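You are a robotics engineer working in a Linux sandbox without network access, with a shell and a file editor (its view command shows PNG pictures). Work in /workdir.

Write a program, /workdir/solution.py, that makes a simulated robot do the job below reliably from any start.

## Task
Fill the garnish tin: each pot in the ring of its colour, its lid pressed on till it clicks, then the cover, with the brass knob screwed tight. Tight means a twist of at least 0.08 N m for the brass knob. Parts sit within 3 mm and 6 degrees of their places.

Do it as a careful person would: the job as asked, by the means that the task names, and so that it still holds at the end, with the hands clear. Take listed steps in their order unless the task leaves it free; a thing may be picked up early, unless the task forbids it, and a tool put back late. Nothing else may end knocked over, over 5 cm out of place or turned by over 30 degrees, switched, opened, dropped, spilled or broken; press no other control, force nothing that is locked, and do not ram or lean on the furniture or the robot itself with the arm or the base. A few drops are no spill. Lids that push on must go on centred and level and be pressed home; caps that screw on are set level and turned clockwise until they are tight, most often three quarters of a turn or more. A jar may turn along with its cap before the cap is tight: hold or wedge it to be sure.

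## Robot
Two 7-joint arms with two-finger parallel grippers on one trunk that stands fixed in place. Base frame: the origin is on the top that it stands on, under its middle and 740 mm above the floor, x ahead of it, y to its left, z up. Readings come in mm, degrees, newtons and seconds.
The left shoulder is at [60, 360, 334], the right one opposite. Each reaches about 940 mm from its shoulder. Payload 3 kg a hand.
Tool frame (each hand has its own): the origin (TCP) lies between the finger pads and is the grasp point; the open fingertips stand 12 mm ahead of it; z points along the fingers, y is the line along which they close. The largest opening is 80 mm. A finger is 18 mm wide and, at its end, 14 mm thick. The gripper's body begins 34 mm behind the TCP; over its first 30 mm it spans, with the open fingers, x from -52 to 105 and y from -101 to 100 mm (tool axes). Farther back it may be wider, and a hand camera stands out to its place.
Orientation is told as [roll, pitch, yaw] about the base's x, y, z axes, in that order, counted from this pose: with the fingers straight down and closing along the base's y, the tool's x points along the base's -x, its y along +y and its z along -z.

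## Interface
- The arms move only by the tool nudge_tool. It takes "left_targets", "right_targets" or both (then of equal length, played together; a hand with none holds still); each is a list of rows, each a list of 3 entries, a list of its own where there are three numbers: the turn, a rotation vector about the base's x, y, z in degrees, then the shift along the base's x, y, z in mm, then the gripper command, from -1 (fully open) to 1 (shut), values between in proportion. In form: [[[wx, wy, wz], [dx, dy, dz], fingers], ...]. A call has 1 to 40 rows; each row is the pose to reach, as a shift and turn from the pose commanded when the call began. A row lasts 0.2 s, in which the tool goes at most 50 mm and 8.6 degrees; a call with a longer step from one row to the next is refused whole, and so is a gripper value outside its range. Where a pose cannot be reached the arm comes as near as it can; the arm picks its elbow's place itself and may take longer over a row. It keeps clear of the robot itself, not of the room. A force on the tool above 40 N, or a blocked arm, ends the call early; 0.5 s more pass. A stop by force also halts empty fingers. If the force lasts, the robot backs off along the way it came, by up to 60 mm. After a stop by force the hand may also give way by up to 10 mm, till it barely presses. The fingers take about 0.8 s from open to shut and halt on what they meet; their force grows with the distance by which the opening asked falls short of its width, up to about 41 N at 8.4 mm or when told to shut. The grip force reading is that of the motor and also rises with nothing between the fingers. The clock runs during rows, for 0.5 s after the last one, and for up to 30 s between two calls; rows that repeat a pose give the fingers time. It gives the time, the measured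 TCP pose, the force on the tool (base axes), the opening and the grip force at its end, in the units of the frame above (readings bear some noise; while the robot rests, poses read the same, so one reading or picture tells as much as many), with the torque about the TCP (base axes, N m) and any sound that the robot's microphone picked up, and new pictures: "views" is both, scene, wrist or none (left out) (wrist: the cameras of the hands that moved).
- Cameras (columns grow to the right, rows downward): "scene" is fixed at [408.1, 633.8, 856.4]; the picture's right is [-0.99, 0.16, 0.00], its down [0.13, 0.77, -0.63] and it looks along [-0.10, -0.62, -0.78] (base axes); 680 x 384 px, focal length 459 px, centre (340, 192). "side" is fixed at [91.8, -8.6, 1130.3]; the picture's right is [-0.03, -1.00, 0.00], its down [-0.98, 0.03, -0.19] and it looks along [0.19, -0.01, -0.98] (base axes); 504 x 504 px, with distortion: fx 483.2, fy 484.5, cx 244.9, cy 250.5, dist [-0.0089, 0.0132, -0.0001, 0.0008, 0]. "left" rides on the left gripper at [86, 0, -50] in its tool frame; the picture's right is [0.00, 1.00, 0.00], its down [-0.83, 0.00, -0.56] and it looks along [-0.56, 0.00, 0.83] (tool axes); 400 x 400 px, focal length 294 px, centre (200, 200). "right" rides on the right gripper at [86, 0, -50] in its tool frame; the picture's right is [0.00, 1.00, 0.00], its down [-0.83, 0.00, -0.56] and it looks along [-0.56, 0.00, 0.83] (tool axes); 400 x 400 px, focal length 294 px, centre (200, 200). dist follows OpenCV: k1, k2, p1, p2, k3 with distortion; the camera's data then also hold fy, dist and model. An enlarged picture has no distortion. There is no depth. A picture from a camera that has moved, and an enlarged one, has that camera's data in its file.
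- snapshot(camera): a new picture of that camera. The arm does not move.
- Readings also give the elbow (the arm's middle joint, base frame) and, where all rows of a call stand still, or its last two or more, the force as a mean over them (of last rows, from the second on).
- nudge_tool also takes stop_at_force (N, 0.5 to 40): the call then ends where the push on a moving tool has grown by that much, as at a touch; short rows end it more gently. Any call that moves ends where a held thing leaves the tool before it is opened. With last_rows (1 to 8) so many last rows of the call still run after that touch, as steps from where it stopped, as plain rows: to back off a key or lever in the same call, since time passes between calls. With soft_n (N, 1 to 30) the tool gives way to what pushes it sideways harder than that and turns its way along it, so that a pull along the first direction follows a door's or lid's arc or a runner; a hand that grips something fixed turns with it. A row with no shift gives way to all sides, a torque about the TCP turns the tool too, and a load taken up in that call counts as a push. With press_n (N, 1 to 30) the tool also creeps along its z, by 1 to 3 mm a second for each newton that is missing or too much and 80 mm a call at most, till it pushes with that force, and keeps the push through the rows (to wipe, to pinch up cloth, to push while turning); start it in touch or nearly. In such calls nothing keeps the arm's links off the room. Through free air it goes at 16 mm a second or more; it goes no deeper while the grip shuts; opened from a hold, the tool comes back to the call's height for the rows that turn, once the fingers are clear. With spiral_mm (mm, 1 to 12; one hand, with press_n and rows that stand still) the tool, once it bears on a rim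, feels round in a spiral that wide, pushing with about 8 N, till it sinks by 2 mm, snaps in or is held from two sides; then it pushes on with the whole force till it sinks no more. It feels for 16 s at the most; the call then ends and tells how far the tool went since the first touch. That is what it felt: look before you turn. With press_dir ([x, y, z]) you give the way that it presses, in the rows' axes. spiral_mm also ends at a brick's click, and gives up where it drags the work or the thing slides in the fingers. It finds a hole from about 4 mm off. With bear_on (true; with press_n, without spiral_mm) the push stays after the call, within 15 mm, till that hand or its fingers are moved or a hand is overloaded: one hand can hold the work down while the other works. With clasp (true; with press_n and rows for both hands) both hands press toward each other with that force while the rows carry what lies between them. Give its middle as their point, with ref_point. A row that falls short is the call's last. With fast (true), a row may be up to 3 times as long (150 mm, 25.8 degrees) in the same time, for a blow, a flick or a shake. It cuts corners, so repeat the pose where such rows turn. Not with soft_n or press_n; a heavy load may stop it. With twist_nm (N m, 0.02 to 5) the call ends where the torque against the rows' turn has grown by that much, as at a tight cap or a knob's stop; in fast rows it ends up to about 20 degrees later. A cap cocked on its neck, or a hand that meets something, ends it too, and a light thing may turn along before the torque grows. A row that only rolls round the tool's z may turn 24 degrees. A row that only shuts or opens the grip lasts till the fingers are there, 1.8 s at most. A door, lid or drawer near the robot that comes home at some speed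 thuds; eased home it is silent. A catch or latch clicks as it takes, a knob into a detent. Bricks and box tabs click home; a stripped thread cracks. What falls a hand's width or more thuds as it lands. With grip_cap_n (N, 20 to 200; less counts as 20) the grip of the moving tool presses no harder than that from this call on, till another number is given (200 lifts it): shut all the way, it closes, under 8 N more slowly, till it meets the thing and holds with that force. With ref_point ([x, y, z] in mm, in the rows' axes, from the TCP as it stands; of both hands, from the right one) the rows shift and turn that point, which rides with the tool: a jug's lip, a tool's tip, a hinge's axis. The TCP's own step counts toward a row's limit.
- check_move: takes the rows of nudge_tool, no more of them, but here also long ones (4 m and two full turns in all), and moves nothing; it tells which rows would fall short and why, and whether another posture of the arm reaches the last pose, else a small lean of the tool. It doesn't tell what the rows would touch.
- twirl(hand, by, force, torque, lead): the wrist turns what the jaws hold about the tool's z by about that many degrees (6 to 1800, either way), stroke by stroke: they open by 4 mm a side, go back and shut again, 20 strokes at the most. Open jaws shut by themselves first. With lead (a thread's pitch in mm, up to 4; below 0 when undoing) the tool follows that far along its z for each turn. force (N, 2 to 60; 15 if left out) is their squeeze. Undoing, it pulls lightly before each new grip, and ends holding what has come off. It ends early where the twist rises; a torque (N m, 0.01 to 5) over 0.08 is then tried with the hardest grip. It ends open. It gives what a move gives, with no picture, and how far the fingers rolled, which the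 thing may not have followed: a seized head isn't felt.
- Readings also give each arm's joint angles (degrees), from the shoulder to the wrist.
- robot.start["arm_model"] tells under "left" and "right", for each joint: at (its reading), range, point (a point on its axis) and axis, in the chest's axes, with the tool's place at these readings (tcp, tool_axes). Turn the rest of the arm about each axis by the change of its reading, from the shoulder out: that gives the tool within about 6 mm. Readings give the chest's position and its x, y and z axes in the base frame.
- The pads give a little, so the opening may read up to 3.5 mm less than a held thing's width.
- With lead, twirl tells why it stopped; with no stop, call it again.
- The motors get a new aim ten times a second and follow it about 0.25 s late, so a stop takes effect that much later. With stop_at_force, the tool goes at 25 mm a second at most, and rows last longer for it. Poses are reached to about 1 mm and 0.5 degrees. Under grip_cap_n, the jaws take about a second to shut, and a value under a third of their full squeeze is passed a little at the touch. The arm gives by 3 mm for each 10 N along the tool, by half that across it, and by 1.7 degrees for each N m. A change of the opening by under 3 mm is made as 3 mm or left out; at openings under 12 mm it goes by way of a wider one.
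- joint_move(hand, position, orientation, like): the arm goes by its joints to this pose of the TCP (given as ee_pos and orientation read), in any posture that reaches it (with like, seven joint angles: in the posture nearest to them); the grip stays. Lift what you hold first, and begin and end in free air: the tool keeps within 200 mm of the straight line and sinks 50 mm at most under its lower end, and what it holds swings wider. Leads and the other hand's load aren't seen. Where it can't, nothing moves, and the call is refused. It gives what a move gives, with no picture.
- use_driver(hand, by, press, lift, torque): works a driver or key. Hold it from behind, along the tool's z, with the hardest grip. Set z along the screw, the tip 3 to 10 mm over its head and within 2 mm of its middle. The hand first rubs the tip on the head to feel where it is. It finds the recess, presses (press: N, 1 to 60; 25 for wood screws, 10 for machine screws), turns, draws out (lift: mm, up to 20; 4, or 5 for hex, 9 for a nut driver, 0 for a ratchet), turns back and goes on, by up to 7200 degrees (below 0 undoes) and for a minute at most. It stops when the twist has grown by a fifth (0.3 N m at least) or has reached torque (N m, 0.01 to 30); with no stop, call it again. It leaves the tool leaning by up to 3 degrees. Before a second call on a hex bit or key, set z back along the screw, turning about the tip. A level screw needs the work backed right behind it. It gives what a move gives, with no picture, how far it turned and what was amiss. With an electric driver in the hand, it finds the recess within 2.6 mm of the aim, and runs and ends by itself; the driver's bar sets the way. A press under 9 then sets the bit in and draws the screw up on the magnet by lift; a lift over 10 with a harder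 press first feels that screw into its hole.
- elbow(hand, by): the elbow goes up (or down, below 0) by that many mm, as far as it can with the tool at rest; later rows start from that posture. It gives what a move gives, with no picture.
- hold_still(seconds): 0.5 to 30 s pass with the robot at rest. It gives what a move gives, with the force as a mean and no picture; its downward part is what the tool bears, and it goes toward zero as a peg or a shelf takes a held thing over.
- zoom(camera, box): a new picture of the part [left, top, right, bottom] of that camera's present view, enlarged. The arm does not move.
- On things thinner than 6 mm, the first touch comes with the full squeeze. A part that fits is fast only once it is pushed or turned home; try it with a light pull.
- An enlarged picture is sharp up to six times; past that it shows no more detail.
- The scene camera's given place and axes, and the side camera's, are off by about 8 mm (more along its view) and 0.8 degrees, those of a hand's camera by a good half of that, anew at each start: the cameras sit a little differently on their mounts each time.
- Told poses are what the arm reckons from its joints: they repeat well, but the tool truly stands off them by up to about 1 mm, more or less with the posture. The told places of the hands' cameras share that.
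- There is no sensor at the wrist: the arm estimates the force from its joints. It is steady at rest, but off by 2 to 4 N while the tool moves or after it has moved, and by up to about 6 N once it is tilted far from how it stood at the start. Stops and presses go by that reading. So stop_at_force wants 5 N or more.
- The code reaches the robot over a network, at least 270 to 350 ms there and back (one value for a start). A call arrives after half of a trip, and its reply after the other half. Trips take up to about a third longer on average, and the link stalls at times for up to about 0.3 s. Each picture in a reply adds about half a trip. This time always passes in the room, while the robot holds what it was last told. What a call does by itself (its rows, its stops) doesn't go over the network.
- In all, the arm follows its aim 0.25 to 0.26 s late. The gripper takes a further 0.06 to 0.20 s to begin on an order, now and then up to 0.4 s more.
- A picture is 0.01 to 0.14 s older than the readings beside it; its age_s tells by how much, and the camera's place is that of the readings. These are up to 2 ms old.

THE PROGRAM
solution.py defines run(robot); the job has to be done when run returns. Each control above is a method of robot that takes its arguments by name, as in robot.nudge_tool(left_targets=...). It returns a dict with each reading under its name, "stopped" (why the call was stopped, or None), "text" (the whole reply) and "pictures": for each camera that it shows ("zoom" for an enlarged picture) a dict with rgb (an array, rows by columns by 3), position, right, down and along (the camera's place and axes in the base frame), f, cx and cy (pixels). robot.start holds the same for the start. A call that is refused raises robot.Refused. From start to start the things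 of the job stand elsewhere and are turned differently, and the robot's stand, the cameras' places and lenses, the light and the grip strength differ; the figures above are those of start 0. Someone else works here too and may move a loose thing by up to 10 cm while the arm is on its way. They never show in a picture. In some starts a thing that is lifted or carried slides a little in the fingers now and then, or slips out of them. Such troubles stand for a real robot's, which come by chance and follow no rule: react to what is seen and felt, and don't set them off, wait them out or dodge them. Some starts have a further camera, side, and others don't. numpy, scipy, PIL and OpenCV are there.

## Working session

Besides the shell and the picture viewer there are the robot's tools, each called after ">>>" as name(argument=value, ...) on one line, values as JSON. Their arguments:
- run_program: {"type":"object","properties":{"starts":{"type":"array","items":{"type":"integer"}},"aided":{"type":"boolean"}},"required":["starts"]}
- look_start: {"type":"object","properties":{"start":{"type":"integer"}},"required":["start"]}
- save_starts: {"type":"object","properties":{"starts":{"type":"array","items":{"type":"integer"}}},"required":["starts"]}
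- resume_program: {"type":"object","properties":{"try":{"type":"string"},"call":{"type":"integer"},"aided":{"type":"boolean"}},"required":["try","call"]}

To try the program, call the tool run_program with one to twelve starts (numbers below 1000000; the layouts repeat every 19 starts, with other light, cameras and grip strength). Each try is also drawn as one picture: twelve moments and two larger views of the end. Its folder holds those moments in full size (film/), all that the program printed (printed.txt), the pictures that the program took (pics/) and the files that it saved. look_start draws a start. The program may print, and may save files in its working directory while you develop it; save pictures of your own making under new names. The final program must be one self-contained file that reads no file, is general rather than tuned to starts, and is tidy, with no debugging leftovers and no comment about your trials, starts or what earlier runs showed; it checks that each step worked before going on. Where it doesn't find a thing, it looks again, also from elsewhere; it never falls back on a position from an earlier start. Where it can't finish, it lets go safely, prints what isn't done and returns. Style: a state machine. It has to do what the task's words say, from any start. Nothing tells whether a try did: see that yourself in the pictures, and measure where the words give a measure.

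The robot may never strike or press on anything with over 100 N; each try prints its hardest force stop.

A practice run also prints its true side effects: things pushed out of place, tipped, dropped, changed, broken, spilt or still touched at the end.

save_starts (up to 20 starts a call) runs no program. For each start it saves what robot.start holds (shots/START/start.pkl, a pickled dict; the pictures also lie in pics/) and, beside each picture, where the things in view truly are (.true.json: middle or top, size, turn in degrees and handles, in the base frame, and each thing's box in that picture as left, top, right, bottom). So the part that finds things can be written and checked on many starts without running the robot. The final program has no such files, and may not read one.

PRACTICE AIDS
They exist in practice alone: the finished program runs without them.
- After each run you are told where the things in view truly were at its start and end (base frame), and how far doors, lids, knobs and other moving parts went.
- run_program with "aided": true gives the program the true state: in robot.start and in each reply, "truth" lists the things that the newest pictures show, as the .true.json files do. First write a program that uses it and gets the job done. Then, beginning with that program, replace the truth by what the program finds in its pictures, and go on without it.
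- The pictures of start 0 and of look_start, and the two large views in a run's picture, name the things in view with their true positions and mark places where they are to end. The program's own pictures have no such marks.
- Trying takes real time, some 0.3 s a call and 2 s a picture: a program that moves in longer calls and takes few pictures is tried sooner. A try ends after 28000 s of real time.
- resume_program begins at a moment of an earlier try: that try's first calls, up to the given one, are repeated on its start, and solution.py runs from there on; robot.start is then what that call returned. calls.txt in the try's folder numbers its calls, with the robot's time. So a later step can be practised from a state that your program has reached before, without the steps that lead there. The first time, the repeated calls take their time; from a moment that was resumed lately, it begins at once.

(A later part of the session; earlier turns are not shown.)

>>> resume_program(try="013_start0", call=114)

```text
start 0: the program ran to its end; ended at 274 s after 23 calls; force stops 0; side effects: none; picture: runs/015_start0/film.png
truly, at the start (base frame, mm): garnish tin middle [370.0, -24.0, 30.0], turned -84.0 degrees; candied fruit pot middle [200.0, -331.0, 18.0], turned 74.0 degrees; pistachio pot middle [180.0, -202.0, 18.0], turned -16.0 degrees; coconut pot middle [593.0, -320.0, 18.0], turned 115.0 degrees; raisin pot middle [426.0, -200.0, 18.0], turned -10.0 degrees; cashew pot middle [399.0, -459.0, 18.0], turned 53.0 degrees; almond pot middle [291.0, -342.0, 18.0], turned 64.0 degrees; rose petal pot middle [71.0, -230.0, 18.0], turned -11.0 degrees; tin cover middle [416.0, 239.0, 18.0], turned -91.0 degrees; pot lid middle [222.0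, 328.0, 10.0], turned -170.0 degrees; pot lid middle [256.0, 141.0, 10.0], turned -117.0 degrees; pot lid middle [97.0, 184.0, 10.0], turned 48.0 degrees; pot lid middle [197.0, 36.0, 10.0], turned -116.0 degrees; pot lid middle [149.0, -71.0, 10.0], turned -149.0 degrees; pot lid middle [327.0, -190.0, 10.0], turned 84.0 degrees; pot lid middle [245.0, -426.0, 10.0], turned -108.0 degrees
truly, at the end (base frame, mm): garnish tin middle [370.0, -24.0, 30.0], turned -84.0 degrees; candied fruit pot middle [370.0, -24.0, 22.0], turned 20.0 degrees; pistachio pot middle [180.0, -202.0, 18.0], turned -16.0 degrees; coconut pot middle [593.0, -320.0, 18.0], turned 115.0 degrees; raisin pot middle [424.0, 14.0, 22.0], turned -49.0 degrees; cashew pot middle [399.0, -459.0, 18.0], turned 53.0 degrees; almond pot middle [291.0, -342.0, 18.0], turned 64.0 degrees; rose petal pot middle [71.0, -230.0, 18.0], turned -11.0 degrees; tin cover middle [416.0, 239.0, 18.0], turned -91.0 degrees; pot lid middle [222.0, 328.0, 10.0], turned -170.0 degrees; pot lid middle [256.0, 141.0, 10.0], turned -117.0 degrees; pot lid middle [97.0, 184.0, 10.0], turned 48.0 degrees; pot lid middle [197.0, 36.0, 10.0], turned -116.0 degrees; pot lid middle [149.0, -71.0, 10.0], turned -149.0 degrees; pot lid middle [327.0, -190.0, 10.0], turned 84.0 degrees; pot lid middle [245.0, -426.0, 10.0], turned -108.0 degrees
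(291, -343) 740 [  72.   49.    0.   77.   -0.   54. -108.] False 
(300, -310) 712 [  72.   44.   -3.   87.    2.   49. -111.] False 
(310, -280) 687 [  68.   40.    1.   94.   -1.   46. -111.] True [  67.   40.    2.   94.   -2.   46. -110.]
(320, -250) 663 [  68.   36.   -2.  101.    1.   43. -114.] True [  66.   36.    1.  101.   -1.   43. -113.]
(350, -343) 760 [  65.   54.    3.   68.   -3.   58. -111.] False 
(420, -320) 769 [  61.   56.    2.   64.   -2.   60. -117.] True [  61.   56.    2.   65.   -2.   59. -117.]
(230, -300) 682 [  76.   39.   -1.   96.    1.   45. -105.] False 
(250, -380) 764 [  77.   55.   -1.   67.    1.   58. -105.] False 
(420, -250) 708 [  59.   43.    1.   88.   -1.   49. -120.] True [  58.   44.    2.   88.   -1.   49. -120.]
no like True [ 29.  85.  81.  72. -82.  83. -80.]
steps [True, False, False, False, False]
from side True False
```

```bash
cd /workdir; ls; wc -l src/*; cat dev/build.sh; cat src/00_head.py src/10_arm.py src/20_room.py
```

```text
dev
pics
runs
shots
solution.py
src
start0
view
  127 src/00_head.py
  127 src/10_arm.py
   61 src/20_room.py
  153 src/30_see.py
   95 src/35_tin.py
  105 src/40_find.py
   70 src/45_close.py
  187 src/50_drive.py
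  196 src/55_plan.py
  343 src/60_job.py
 1464 total
#!/bin/bash
cd /workdir
if [ "$1" = final ]; then awk 'FNR==1 && NR>1 {print ""} {print}' src/*.py > solution.py; else cat src/*.py dev/tail.py $2 > solution.py; fi
python3 -c "import ast;ast.parse(open('solution.py').read())" && wc -l solution.py
"""Fill the garnish tin: seven pots in their rings, their lids, the cover and the brass knob.

The hand cameras survey the table and are calibrated on the tin. A state machine then takes
one part at a time: plan, look closely, grasp, carry, look again, fit, check.
Lengths are in mm and angles in degrees. A pose is [x, y, z, yaw, tilt]: yaw is the way the
hand camera faces, tilt leans the fingers about their closing line (positive: camera up).
"""
import itertools
from dataclasses import dataclass, field
from functools import cached_property

import cv2
import numpy as np
from scipy import ndimage
from scipy.optimize import least_squares, linear_sum_assignment
from scipy.spatial.transform import Rotation

HANDS = ("right", "left")
OTHER = {"right": "left", "left": "right"}
FULL_OPEN = 80.0

# The colours of pots and rings, as the logarithms of red over green and of blue over green.
COLOURS = {"red": (1.02, 0.0), "green": (-0.87, -0.64), "white": (-0.13, 0.03), "purple": (0.07, 0.7),
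           "yellow": (0.1, -1.08), "blue": (-0.6, 0.7), "pink": (0.43, 0.29)}
RING_CIRCLE = 66.0


@dataclass(frozen=True)
class Shape:
    """A round thing: its size, the height and width of its grip, and what the jaws do there."""
    radius: float
    height: float
    grip_z: float = 0.0
    grip_width: float = 0.0
    opening: float = 0.0
    release: float = 0.0
    squeeze: float = 200.0


SHAPES = {
    "tin": Shape(100.0, 60.0),
    "closed tin": Shape(104.0, 66.0),
    "pot": Shape(24.0, 36.5, 30.0, 47.0, 64.0, 54.0, 25.0),
    "lid": Shape(27.0, 20.0, 22.8, 12.5, 30.0, 21.0),
    "cover": Shape(104.0, 25.0, 27.3, 21.0, 42.0, 34.0),
    "knob": Shape(15.0, 26.5, 19.5, 28.5, 46.0, 39.0),
}
TINS = ("tin", "closed tin")
# The height of each thing's foot when it is in place.
SEAT = {"ring": 0.0, "pot": 4.0, "lid": 34.0, "cover": 50.0, "knob": 76.0}


@dataclass(eq=False)
class Thing:
    """Something of the job that stands on the table."""
    kind: str
    xy: np.ndarray
    colour: str = ""
    failed: list = field(default_factory=list)

    @property
    def shape(self):
        return SHAPES[self.kind]


class Trouble(Exception):
    """A step did not work as it should."""


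# ---------------------------------------------------------------------------- geometry

DOWN = np.diag([-1.0, 1.0, -1.0])


def rot_z(degrees):
    c, s = np.cos(np.radians(degrees)), np.sin(np.radians(degrees))
    o = np.zeros_like(c)
    return np.stack([c, -s, o, s, c, o, o, o, o + 1], -1).reshape(np.shape(c) + (3, 3))


def rot_y(degrees):
    c, s = np.cos(np.radians(degrees)), np.sin(np.radians(degrees))
    o = np.zeros_like(c)
    return np.stack([c, o, s, o, o + 1, o, -s, o, c], -1).reshape(np.shape(c) + (3, 3))


def wrap(degrees):
    return (degrees + 180.0) % 360.0 - 180.0


def heading(degrees):
    return np.stack([np.cos(np.radians(degrees)), np.sin(np.radians(degrees))], -1)


def bearing(vector):
    return np.degrees(np.arctan2(vector[..., 1], vector[..., 0]))


def norm(vector):
    return np.linalg.norm(vector, axis=-1)


def make_pose(xy, z, yaw, tilt=0.0):
    return np.array([xy[0], xy[1], z, yaw, tilt], float)


def axes_of(pose):
    return rot_z(pose[..., 3]) @ rot_y(pose[..., 4]) @ DOWN


def shifted(pose, dx=0.0, dy=0.0, dz=0.0, turn=0.0):
    return pose + np.array([dx, dy, dz, turn, 0.0])


def backed_off(pose, distance):
    """The pose drawn back along the fingers."""
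    return shifted(pose, *(-distance * axes_of(pose)[:, 2]))


def subdivide(corners, step=40.0, turn=8.0):
    """Poses along a polyline, without its first corner."""
    poses = []
    for a, b in zip(corners[:-1], corners[1:]):
        count = int(np.ceil(max(norm(b[:3] - a[:3]) / step, norm(b[3:] - a[3:]) / turn, 1e-6)))
        poses.extend(np.linspace(a, b, count + 1)[1:])
    return np.array(poses)


# ---------------------------------------------------------------------------- arm model

SHOULDER = {"right": np.array([60.0, -360.0, 334.0]), "left": np.array([60.0, 360.0, 334.0])}
SIDE = {"right": 1.0, "left": -1.0}
JOINT_SIGN = {hand: np.where(np.arange(7) % 2, 1.0, side) for hand, side in SIDE.items()}
UPPER_ARM = np.array([82.5, 0.0, 316.0])
FOREARM = np.array([-82.5, 0.0, 384.0])
WRIST = np.array([-88.0, 0.0, 207.0])
JOINT_MIN = np.array([-164.0, -99.0, -164.0, 6.0, -164.0, -33.0, -209.0])
JOINT_MAX = np.array([164.0, 99.0, 164.0, 174.0, 164.0, 179.0, 119.0])
PARKED = np.array([-75.0, -25.0, 0.0, 140.0, 0.0, 65.0, -45.0])

# Balls that cover an arm: joint frame, centre in that frame, radius.
LINKS = np.array([
    (0, 0, 0, -180, 57), (0, 0, 0, -125, 57), (0, 0, -25, -65, 57), (0, 0, -72, 0, 57),
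    (0, 0, -25, 0, 57), (1, 0, 25, 0, 57), (1, 0, 72, 0, 57), (1, 0, 25, 65, 57),
    (1, 0, 0, 125, 57), (1, 0, 0, 175, 57), (2, -82, 0, -95, 57), (2, -50, 25, -40, 55),
    (2, 0, 55, 0, 55), (3, 0, -55, 0, 55), (3, -50, -25, 45, 55), (3, -82, 0, 105, 57),
    (4, 0, 0, -225, 57), (4, 0, 40, -180, 48), (4, 0, 80, -135, 32), (4, 0, 88, -95, 32),
    (4, 0, 90, -55, 36), (4, 0, 75, 0, 55), (5, 0, 0, 0, 52), (5, -45, 0, 0, 48),
    (5, -88, 0, -35, 48), (5, -88, 0, 15, 47), (6, 0, 0, -135, 46), (6, 0, 60, -122, 30),
    (6, 0, -60, -122, 30), (6, -35, 0, -52, 22), (6, 50, 0, -75, 14), (6, 86, 0, -55, 24)]
    + [(6, 0, y, -85, 32) for y in (-75, -25, 25, 75)]
    + [(6, 0, y, -56, 24) for y in (-82, -55, -27, 0, 27, 55, 82)], float)
SHOULDER_BALLS, FOREARM_BALLS, HAND_BALLS = slice(0, 7), slice(16, None), slice(26, None)
MOVING_BALLS, ELBOW_BALLS = slice(7, None), slice(13, 20)
# Balls that cover the stand and the arms' feet: centre, radius, gap that the robot keeps from it.
STAND = np.array(
    [(0, 0, 20, 54, 12), (0, 0, 70, 38, 12), (38, 0, 100, 32, 8), (0, 0, 105, 34, 8),
     (-50, 0, 105, 34, 8), (-90, 0, 110, 38, 8)]
    + [(-8 - 0.235 * (z - 135), 0, z, 24, 16) for z in range(150, 950, 40)]
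    + [(x, y + dy, z, r, 34) for y in (-360, 360) for x, dy, z, r in (
        (60, 0, 30, 75), (60, 0, 105, 62), (-20, -40, 30, 60), (-20, 40, 30, 60), (0, 0, 80, 60))],
    float)
ARM_GAP = 25.0


def joint_frames(hand, q):
    """Axes and origins of the seven joint frames; the last one is the tool's."""
    angles = q * JOINT_SIGN[hand]
    axes = list(itertools.accumulate(
        ((rot_y if i % 2 else rot_z)(angles[..., i]) for i in range(7)), np.matmul))
    shoulder = SHOULDER[hand] + np.zeros_like(q[..., :3])
    elbow = shoulder + axes[2] @ UPPER_ARM
    wrist = elbow + axes[3] @ FOREARM
    origins = [shoulder, shoulder, elbow, elbow, wrist, wrist, wrist + axes[5] @ WRIST]
    return np.stack(axes, -3), np.stack(origins, -2)


def finger_balls(opening):
    return np.array([(6, x, side * (opening / 2 + y), z, r) for side in (-1, 1) for x, y, z, r in (
        (-3, 7, 5, 7), (3, 7, 5, 7), (0, 10, -9, 11), (0, 13, -25, 13))], float)


def arm_balls(hand, q, extra=None):
    """Centres and radii of the balls that cover the arm in the postures q."""
    balls = LINKS if extra is None else np.vstack([LINKS, extra])
    axes, origins = joint_frames(hand, q)
    frame = balls[:, 0].astype(int)
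    offsets = np.einsum("...ij,...j->...i", axes[..., frame, :, :], balls[:, 1:4])
    return origins[..., frame, :] + offsets, balls[:, 4]


def ball_gap(centres, radii, others, other_radii):
    square = ((centres ** 2).sum(-1)[..., None] + (others ** 2).sum(-1)[..., None, :]
              - 2 * centres @ np.swapaxes(others, -1, -2))
    return (np.sqrt(np.maximum(square, 0)) - radii[:, None] - other_radii).min((-1, -2))


def joint_slack(q):
    return np.minimum(q - JOINT_MIN, JOINT_MAX - q).min(-1)


def postures(hand, pose):
    """Elbow-up joint angles that reach the pose, for a sweep of the last joint."""
    sign = JOINT_SIGN[hand]
    a7 = np.arange(JOINT_MIN[6] + 8, JOINT_MAX[6] - 8, 3.0) * sign[6]
    frame6 = axes_of(pose) @ rot_z(-a7)
    span = pose[:3] - frame6 @ WRIST - SHOULDER[hand]
    upper, fore = norm(UPPER_ARM), norm(FOREARM)
    with np.errstate(invalid="ignore"):
        bend = np.arccos(((span ** 2).sum(1) - upper ** 2 - fore ** 2) / (2 * upper * fore))
        a4 = np.degrees(bend) + bearing(UPPER_ARM[::-2]) - bearing(FOREARM[::-2])
        span4 = rot_y(-a4) @ UPPER_ARM + FOREARM
        span6 = np.einsum("nji,nj->ni", frame6, span)
        half = np.degrees(np.arccos(span4[:, 2] / norm(span6[:, ::2])))
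    found = []
    for branch in (1, -1):
        a6 = branch * half - bearing(span6[:, ::-2])
        a5 = bearing(span4) - bearing(np.einsum("nij,nj->ni", rot_y(a6), span6))
        frame3 = frame6 @ rot_y(-a6) @ rot_z(-a5) @ rot_y(-a4)
        lean = np.where(frame3[:, 2, 0] < 0, 1.0, -1.0)
        a1 = bearing(lean[:, None] * frame3[:, :2, 2])
        a2 = lean * np.degrees(np.arccos(np.clip(frame3[:, 2, 2], -1, 1)))
        a3 = bearing(lean[:, None] * frame3[:, 2, :2] * [-1, 1])
        found.append(np.c_[wrap(np.stack([a1, a2, a3, a4, a5, a6], 1)), a7] * sign)
    q = np.concatenate(found)
    return q[(joint_slack(q) > 3) & (abs(q[:, 2]) < 75) & (abs(q[:, 4]) < 135)]


def awkwardness(q):
    """Small for a posture with an upright elbow, a straight wrist and room in every joint."""
    slack = np.minimum(q - JOINT_MIN, JOINT_MAX - q)
    cramp = np.maximum(1 - slack / [30, 20, 30, 14, 30, 20, 40], 0)
    return (q[..., 2] / 70) ** 2 + (q[..., 4] / 70) ** 2 + 4 * (cramp ** 2).sum(-1)


def follow(hand, q, path):
    """The joint angles along a path when the arm moves as little as it can, or None."""
    trace = []
    for pose in path:
        target = axes_of(pose)
        for _ in range(3):
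            axes, origins = joint_frames(hand, q)
            spin = axes[np.arange(7), :, 2 - np.arange(7) % 2] * JOINT_SIGN[hand][:, None]
            jacobian = np.radians(np.c_[np.cross(spin, origins[6] - origins), 300 * spin].T)
            twist = Rotation.from_matrix(target @ axes[6].T).as_rotvec()
            error = np.r_[pose[:3] - origins[6], 300 * twist]
            ease = np.clip(np.minimum(q - JOINT_MIN, JOINT_MAX - q) / 12, 0.1, 1)
            weighted = jacobian * ease
            q = q + weighted.T @ np.linalg.solve(weighted @ jacobian.T + 1e-3 * np.eye(6), error)
        if norm(error) > 1 or joint_slack(q) < 2:
            return None
        trace.append(q)
    return np.array(trace)


# ---------------------------------------------------------------------------- obstacles

CELL = 10.0
UNSEEN_HEIGHT = 310.0
GRID_ORIGIN = np.array([-150.0, -900.0, 0.0])
GRID_SIZE = (110, 181, 50)
GRID_XY = GRID_ORIGIN[:2] + CELL * np.moveaxis(np.indices(GRID_SIZE[:2]), 0, -1)


class Room:
    """What the arms have to keep clear of: the robot, the parts and whatever else stands about."""

    def __init__(self):
        self.things = []
        self.bare = np.zeros(GRID_SIZE[:2], bool)
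        unseen = (GRID_XY[..., 0] > 430) | (abs(GRID_XY[..., 1]) > 560)
        self.set_heights(np.where(unseen, UNSEEN_HEIGHT, 120.0))

    def set_heights(self, heights):
        free = np.arange(GRID_SIZE[2]) * CELL >= heights[..., None]
        free[-1, :, 0] = False
        outside, inside = ndimage.distance_transform_edt(free), ndimage.distance_transform_edt(~free)
        self.distance = CELL * np.where(free, outside - 0.5, 0.5 - inside)

    def furniture_gap(self, points):
        index = np.moveaxis((points - GRID_ORIGIN) / CELL, -1, 0)
        return ndimage.map_coordinates(self.distance, index, order=1, mode="nearest")

    def parts_gap(self, points, ignore=()):
        gap = np.full(points.shape[:-1], 500.0)
        for thing in self.things:
            if thing not in ignore:
                out = norm(points[..., :2] - thing.xy) - thing.shape.radius
                up = points[..., 2] - thing.shape.height
                outside = np.hypot(np.maximum(out, 0), np.maximum(up, 0))
                gap = np.minimum(gap, outside + np.minimum(np.maximum(out, up), 0))
        return gap

    def gaps(self, hand, q, idle, extra, ignore=()):
        """For each posture: the spare gap to the robot, and the gaps to the parts and to the furniture.

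        The extra balls are the fingers and their load; they may touch the things to ignore."""
        centres, radii = arm_balls(hand, q, extra)
        others, other_radii = arm_balls(OTHER[hand], idle, finger_balls(FULL_OPEN))

        def part(balls):
            return centres[:, balls], radii[balls]

        links, link_radii = part(slice(MOVING_BALLS.start, len(LINKS)))
        tips, tip_radii = part(slice(len(LINKS), None))
        to_robot = np.minimum.reduce([
            ball_gap(*part(MOVING_BALLS), others, other_radii) - ARM_GAP,
            ball_gap(*part(FOREARM_BALLS), *part(SHOULDER_BALLS)) - ARM_GAP,
            ball_gap(*part(HAND_BALLS), *part(ELBOW_BALLS)) - ARM_GAP,
            ball_gap(links, link_radii, STAND[:, :3], STAND[:, 3] + STAND[:, 4]),
            ball_gap(tips, tip_radii, STAND[:, :3], STAND[:, 3] + STAND[:, 4]) + 8])
        to_parts = np.minimum((np.minimum(self.parts_gap(links), links[..., 2]) - link_radii).min(1),
                              (self.parts_gap(tips, ignore) - tip_radii).min(1))
        moving, moving_radii = part(MOVING_BALLS)
        return np.c_[to_robot, to_parts, (self.furniture_gap(moving) - moving_radii).min(1)]
```

```bash
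cd /workdir; cat src/50_drive.py src/55_plan.py
```

```text
# ---------------------------------------------------------------------------- moving the arms

class Arms:
    """The robot's controls, in poses and postures, with its latest readings."""

    def __init__(self, robot, room):
        self.robot, self.room = robot, room
        self.reading = robot.start
        self.asked = {hand: FULL_OPEN for hand in HANDS}
        self.mount = {hand: np.zeros(6) for hand in HANDS}
        self.random = np.random.default_rng(0)

    def call(self, control, **arguments):
        try:
            reply = getattr(self.robot, control)(**arguments)
        except self.robot.Refused as refusal:
            raise Trouble(f"{control} was refused: {refusal}") from refusal
        if "left_ee_pos" in reply:
            self.reading = reply
        return reply

    def read(self, hand, name):
        return np.array(self.reading[f"{hand}_{name}"], float)

    def joints(self, hand):
        return self.read(hand, "joint angles")

    def axes(self, hand):
        turn = Rotation.from_euler("xyz", self.read(hand, "orientation"), degrees=True)
        return turn.as_matrix() @ DOWN

    def pose(self, hand, near_yaw=0.0):
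        axes = self.axes(hand)
        yaw = near_yaw + wrap(bearing(axes[:2, 1]) - 90 - near_yaw)
        return np.r_[self.read(hand, "ee_pos"), yaw, bearing(np.array([-axes[2, 2], axes[2, 0]]))]

    def rows(self, hand, path):
        turns = Rotation.from_matrix(axes_of(path) @ self.axes(hand).T).as_rotvec(degrees=True)
        shifts = path[:, :3] - self.read(hand, "ee_pos")
        fingers = 1 - 2 * self.asked[hand] / FULL_OPEN
        return {f"{hand}_targets": [[w.tolist(), d.tolist(), fingers] for w, d in zip(turns, shifts)]}

    def can_follow(self, hand, corners):
        path = subdivide([self.pose(hand, corners[0][3]), *corners], 120.0, 30.0)
        return "fall short" not in self.call("check_move", **self.rows(hand, path))["text"]

    def nudge(self, hand, *corners, step=40.0, turn=7.5, rest=0, **options):
        """Go through the poses in straight lines; gives the last reply."""
        path = subdivide([self.pose(hand, corners[0][3]), *corners], step, turn)
        path = np.vstack([path] + [path[-1]] * rest)
        for rows in np.array_split(path, int(np.ceil(len(path) / (20 if step > 10 else 40)))):
            reply = self.call("nudge_tool", **self.rows(hand, rows), **options)
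            if reply["stopped"] or norm(self.read(hand, "ee_pos") - rows[-1, :3]) > 5:
                break
        return reply

    def move(self, hand, *corners, **options):
        """Go through the poses in free air and make sure of arriving."""
        reply = self.nudge(hand, *corners, rest=1, **options)
        miss = self.pose(hand, corners[-1][3]) - corners[-1]
        if reply["stopped"] or norm(miss[:3]) > 2.5 or norm(miss[3:]) > 2.5:
            raise Trouble(f"the {hand} hand did not arrive ({reply['stopped'] or 'out of reach'})")
        return reply

    def settle(self, hand, pose):
        """Make sure that the hand is at the pose, or all but."""
        if norm(self.pose(hand)[:3] - pose[:3]) > 3:
            raise Trouble(f"something is in the way of the {hand} hand")

    def set_fingers(self, hand, opening, **options):
        self.asked[hand] = opening
        self.nudge(hand, self.pose(hand), rest=3, **options)
        return float(self.read(hand, "opening"))

    def touch_down(self, hand, pose, lead=7.0):
        """Lower the load until it bears; gives how far above the pose that is."""
        self.move(hand, shifted(pose, dz=lead))
        height = np.inf
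        for _ in range(3):
            reply = self.nudge(hand, shifted(pose, dz=-4.0), step=2.0, stop_at_force=6)
            before, height = height, self.pose(hand)[2] - pose[2]
            if not reply["stopped"] or height < 2.0 or before - height < 0.6:
                break
        return height

    def press(self, hand, force, rows=8, **options):
        """Push along the fingers, then take the push off again; gives the reply of the push."""
        reply = self.nudge(hand, self.pose(hand), rest=rows, press_n=force, **options)
        self.ease(hand)
        return reply

    def ease(self, hand):
        push = self.read(hand, "ft_force")[2]
        if push > 4:
            self.nudge(hand, shifted(self.pose(hand), dz=0.3 * (push - 2)), rest=1)

    def look(self, hand):
        picture = self.call("snapshot", camera=hand)["pictures"][hand]
        joints = {arm: self.joints(arm) for arm in HANDS}
        return View(picture, hand, self.mount[hand], joints, self.read(hand, "opening"))

    def rise(self, hand, z):
        pose = self.pose(hand)
        if pose[2] < z - 3:
            self.nudge(hand, shifted(pose, dz=z - pose[2]), rest=1)

    def gaps(self, hand, q, extra=None, ignore=()):
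        if extra is None:
            extra = finger_balls(self.asked[hand])
        return self.room.gaps(hand, np.atleast_2d(q), self.joints(OTHER[hand]), extra, ignore)

    def swing_is_clear(self, hand, a, b, least):
        q = np.linspace(a, b, 3 + int(abs(b - a).max() / 4))
        tool = joint_frames(hand, q)[1][:, 6]
        stray = norm(tool - np.linspace(tool[0], tool[-1], len(q))).max()
        if stray > 160 or tool[:, 2].min() < tool[[0, -1], 2].min() - 30:
            return False
        from_ends = np.minimum(abs(q - a).max(1), abs(q - b).max(1))
        return (self.gaps(hand, q) > np.minimum(least + 0.5 * from_ends[:, None], (3.0, 25.0, 25.0))).all()

    def ways(self, hand, start, goal):
        """Chains of postures from start to goal along which the arm touches nothing."""
        least = self.gaps(hand, np.array([start, goal])).min(0) - 2

        def clear(a, b):
            return self.swing_is_clear(hand, a, b, least)

        def stopovers(a, b, count):
            share = self.random.uniform(0.1, 0.9, (count, 1))
            lift = self.random.uniform(0, 1, (count, 1)) * [0, -40, 0, -10, 0, 35, 0]
            q = a + share * (b - a) + lift + self.random.normal(0, 12, (count, 7))
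            q = q[joint_slack(q) > 6]
            return q[np.argsort(norm(q - a) + norm(q - b))]

        if clear(start, goal):
            yield [goal]
        for via in stopovers(start, goal, 60):
            if clear(start, via) and clear(via, goal):
                yield [via, goal]
        firsts = [q for q in stopovers(start, (start + goal) / 2, 60) if clear(start, q)][:8]
        lasts = [q for q in stopovers((start + goal) / 2, goal, 60) if clear(q, goal)][:8]
        for first, last in itertools.product(firsts, lasts):
            if clear(first, last):
                yield [first, last, goal]

    def swing(self, hand, goal):
        """Go to a posture by the joints, round whatever is in the way."""
        for attempt in range(3):
            if abs(self.joints(hand) - goal).max() < 1:
                return
            way = next(itertools.islice(self.ways(hand, self.joints(hand), goal), attempt, None), None)
            try:
                for q in way or ():
                    axes, origins = joint_frames(hand, q)
                    angles = Rotation.from_matrix(axes[6] @ DOWN).as_euler("xyz", degrees=True)
                    reply = self.call("joint_move", hand=hand, position=origins[6].tolist(),
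                                      orientation=angles.tolist(), like=q.tolist())
                    if reply["stopped"]:
                        raise Trouble(reply["stopped"])
            except Trouble:
                continue
            if way:
                return
        raise Trouble(f"the {hand} arm found no way")

    def park(self, hand):
        if abs(self.joints(hand) - PARKED).max() > 12:
            self.swing(hand, PARKED)

    def best_posture(self, hand, pose):
        """The easiest posture in which the empty hand reaches the pose with room to spare."""
        q = postures(hand, pose)
        if len(q):
            q = q[(self.gaps(hand, q) > (3.0, 15.0, 15.0)).all(1)]
        return q[awkwardness(q).argmin()] if len(q) else None

    def reach(self, hand, pose):
        """Bring the empty hand to the pose if that can be done."""
        q = self.best_posture(hand, pose)
        try:
            if q is not None:
                self.swing(hand, q)
        except Trouble:
            return False
        return q is not None


# ---------------------------------------------------------------------------- planning

HOVER_Z = 110.0
LOOK_Z = {"pot": 110.0, "lid": 110.0, "cover": 150.0, "knob": 135.0}
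TILTS = ((0,), (12, -12), (24, -24), (34, -34), (44,))
# Gaps to the robot, the parts and the furniture: near a part, on the way, and what may be given up.
NEAR_GAPS = np.array([0.0, 4.0, 4.0])
WAY_GAPS = np.array([0.0, 10.0, 12.0])
SLACK = np.array([12.0, 2.0, 20.0])


@dataclass
class Plan:
    """How a thing is fetched: the posture at the hover, the way down to it, and the way on.

    The route ends with the pose in which the thing is let go: in the tin, or else `aside`."""
    thing: Thing
    hand: str
    posture: np.ndarray
    descent: list
    route: list
    aside: bool


def grip_pose(kind, xy, yaw, tilt):
    """The pose that grips a part on the table; leaning fingers stay as high as upright ones."""
    cos, sin = heading(abs(tilt))
    return make_pose(xy, SHAPES[kind].grip_z + 9 * sin - 12 * (1 - cos), yaw, tilt)


def load_balls(kind, tilt):
    """Balls that cover the shut fingers and the lower edge of the part that they hold."""
    shape, grip = SHAPES[kind], grip_pose(kind, np.zeros(2), 0.0, tilt)
    angles = np.linspace(0, 360, int(shape.radius / 4) + 3, endpoint=False)
    edge = (at_level((shape.radius - 7) * heading(angles), 7.0) - grip[:3]) @ axes_of(grip)
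    return np.vstack([finger_balls(shape.grip_width), [(6, *ball, 8) for ball in edge]])


def goals_for(kind, tin, ring):
    """The poses in which a part sits in its place at a ring with room for the fingers."""
    turns = range(0, 360, 30)
    if kind == "pot":
        turns = (0, 180) if ring else range(0, 360, 60)
    elif kind == "lid" and ring:
        turns = (0, 30, 150, 180, 210, 330)
    z = SEAT[kind] + SHAPES[kind].grip_z
    return [make_pose(ring_centres(tin)[ring], z, tin[2] + 60 * (ring - 1) + turn) for turn in turns]


class Planner:
    """Finds grips and ways for one arm while the other is parked."""

    def __init__(self, room):
        self.room = room
        self.slack = 0 * SLACK

    def posture(self, thing, hand, pose):
        """The best posture for a pose with the fingers open for a thing, and what it costs."""
        q = postures(hand, pose)
        q = q[np.argsort(awkwardness(q))[:24]]
        if not len(q):
            return None, np.inf
        gaps = self.room.gaps(hand, q, PARKED, finger_balls(thing.shape.opening), [thing])
        cost = awkwardness(q) + np.maximum(1 - gaps / 25, 0) ** 2 @ [1, 2, 2]
        cost[(gaps < NEAR_GAPS - self.slack).any(1)] = np.inf
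        return q[cost.argmin()], cost.min()

    def passable(self, hand, q, corners, extra, ignore, margins):
        """The posture at the end of a path that the arm can follow without touching, or None."""
        path = subdivide(corners, 25.0, 10.0)
        trace = follow(hand, q, path)
        if trace is None:
            return None
        gaps = self.room.gaps(hand, np.vstack([q, trace]), PARKED, extra, ignore)
        at_first = gaps[0] - 1.5 + 0.1 * norm(path[:, :2] - corners[0][:2])[:, None]
        return trace[-1] if (gaps[1:] >= np.minimum(margins - self.slack, at_first)).all() else None

    def grips(self, thing, tilts, favourite):
        """The hands and poses that can grip a thing, the best first."""
        found = []
        for hand, tilt, yaw in itertools.product(HANDS, tilts, range(0, 360, 15)):
            if any((hand, tilt) == failed[:2] and abs(wrap(yaw - failed[2])) < 50 for failed in thing.failed):
                continue
            pose = grip_pose(thing.kind, thing.xy, yaw, tilt)
            cost = (self.posture(thing, hand, pose)[1] + 0.3 * (hand != favourite)
                    + (norm(thing.xy - SHOULDER[hand][:2]) / 720) ** 6)
            if cost < np.inf:
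                found.append((cost, hand, pose))
        return [entry[1:] for entry in sorted(found, key=lambda entry: entry[0])]

    def descent(self, thing, hand, grip):
        """A way down to a grip that is clear both empty and loaded, and the posture at its top."""
        above = shifted(grip, dz=thing.shape.height + 24 - thing.shape.grip_z)
        outward = bearing(thing.xy - SHOULDER[hand][:2])
        hovers = []
        for offset, turn in ((0, 0), (30, 0), (60, 0), (30, 180), (40, 90), (40, -90)):
            hover = make_pose(thing.xy + offset * heading(outward + turn), HOVER_Z, *grip[3:])
            q, cost = self.posture(thing, hand, hover)
            hovers.append((cost + offset / 60, hover, q))
            if hovers[0][0] < 0.6:
                break
        for cost, hover, q in sorted(hovers, key=lambda entry: entry[0])[:3]:
            if cost == np.inf:
                break
            corners = [hover, above, grip]
            low = self.passable(hand, q, corners, finger_balls(thing.shape.opening), [thing], NEAR_GAPS)
            load = load_balls(thing.kind, grip[4])
            if low is not None and self.passable(hand, low, corners[::-1], load, [thing], NEAR_GAPS) is not None:
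                return corners, q
        return None, None

    def route(self, thing, hand, q, start, goals):
        """A way from the start to over one of the goals, straight or round the arm's foot, and down."""
        base, load = SHOULDER[hand][:2], load_balls(thing.kind, start[4])
        first, last = bearing(start[:2] - base), bearing(goals[0][:2] - base)
        tins = [tin for tin in self.room.things if tin.kind in TINS and norm(tin.xy - goals[0][:2]) < 80]
        turned = [shifted(goal, turn=start[3] + wrap(goal[3] - start[3]) + extra - goal[3])
                  for goal in goals for extra in (-360, 0, 360)]
        turned.sort(key=lambda goal: abs(goal[3] - start[3] - last + first))
        height = LOOK_Z[thing.kind] if tins else HOVER_Z
        for radius, lateness, goal in itertools.product((0, 360, 450), (1, 3), turned[:5]):
            xy = np.linspace(start[:2], goal[:2], 5)
            if radius:
                arc = base + radius * heading(np.linspace(first, last, 2 + int(abs(last - first) / 25)))
                xy = np.vstack([start[:2], arc[:-1], goal[:2]])
            share = np.cumsum(norm(np.diff(xy, axis=0)) + 1e-6)
            corners = [make_pose(place, start[2] + (height - start[2]) * min(1, 2 * part),
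                                 start[3] + (goal[3] - start[3]) * part ** lateness, start[4])
                       for place, part in zip(xy[1:], share / share[-1])]
            end = self.passable(hand, q, [start, *corners], load, [thing], WAY_GAPS)
            if end is not None:
                end = self.passable(hand, end, [corners[-1], goal], load, [thing, *tins], NEAR_GAPS)
            if end is not None and joint_slack(end) > 6:
                return [*corners, goal]
        return None

    def free_spots(self, thing, hand, near):
        """Bare places where a thing can be put down and gripped afresh, the handiest first."""
        radius = thing.shape.radius
        points = at_level(GRID_XY, 15.0)
        clear = np.minimum(self.room.parts_gap(points, [thing]), self.room.furniture_gap(points) - 40) - radius
        reach = {arm: norm(GRID_XY - SHOULDER[arm][:2]) for arm in HANDS}
        good = ((ndimage.distance_transform_edt(self.room.bare) * CELL > radius + 15) & (clear > 22)
                & (np.minimum(*reach.values()) > 270) & (reach[hand] > 350) & (reach[hand] < 680)
                & (norm(GRID_XY) > radius + 190))
        cost = norm(GRID_XY - near) - 4 * np.minimum(clear, 80)
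        spots = []
        for xy in GRID_XY[good][np.argsort(cost[good])]:
            if len(spots) < 5 and all(norm(xy - spot) > 80 for spot in spots):
                spots.append(xy)
        return spots

    def route_aside(self, thing, hand, q, start, spots):
        for xy in spots:
            goals = [grip_pose(thing.kind, xy, yaw, start[4]) for yaw in range(0, 360, 45)]
            route = self.route(thing, hand, q, start, goals)
            if route:
                return route
        return None

    def handy_spots(self, thing, hand, goals):
        """The free spots from which an upright hand can take the thing on to the goals."""
        origin, failed, spots = thing.xy, thing.failed, []
        thing.failed = []
        for thing.xy in self.free_spots(thing, hand, origin):
            if len(spots) < 3 and self.fetch(thing, goals, (0,), hand):
                spots.append(thing.xy)
        thing.xy, thing.failed = origin, failed
        return spots

    def fetch(self, thing, goals, tilts, favourite):
        """A plan to take a thing to one of the goals; with leaning fingers, to a free spot instead."""
        spots, tries = {}, dict.fromkeys(HANDS, 0)
        for hand, grip in self.grips(thing, tilts, favourite):
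            tries[hand] += 1
            corners, q = self.descent(thing, hand, grip) if tries[hand] <= 8 else (None, None)
            if corners is None:
                continue
            aside = grip[4] != 0
            if aside and hand not in spots:
                spots[hand] = self.handy_spots(thing, hand, goals)
            route = (self.route_aside(thing, hand, q, corners[0], spots[hand]) if aside
                     else self.route(thing, hand, q, corners[0], goals))
            if route:
                return Plan(thing, hand, q, corners, route, aside)
        return None

    def choose(self, wishes, favourite):
        """A plan for the first of the wishes, each a thing and its goals, that is easiest to meet."""
        for self.slack, tilts in itertools.product((0 * SLACK, SLACK), TILTS):
            for thing, goals in wishes:
                plan = self.fetch(thing, goals, tilts, favourite)
                if plan:
                    return plan
        return None
```

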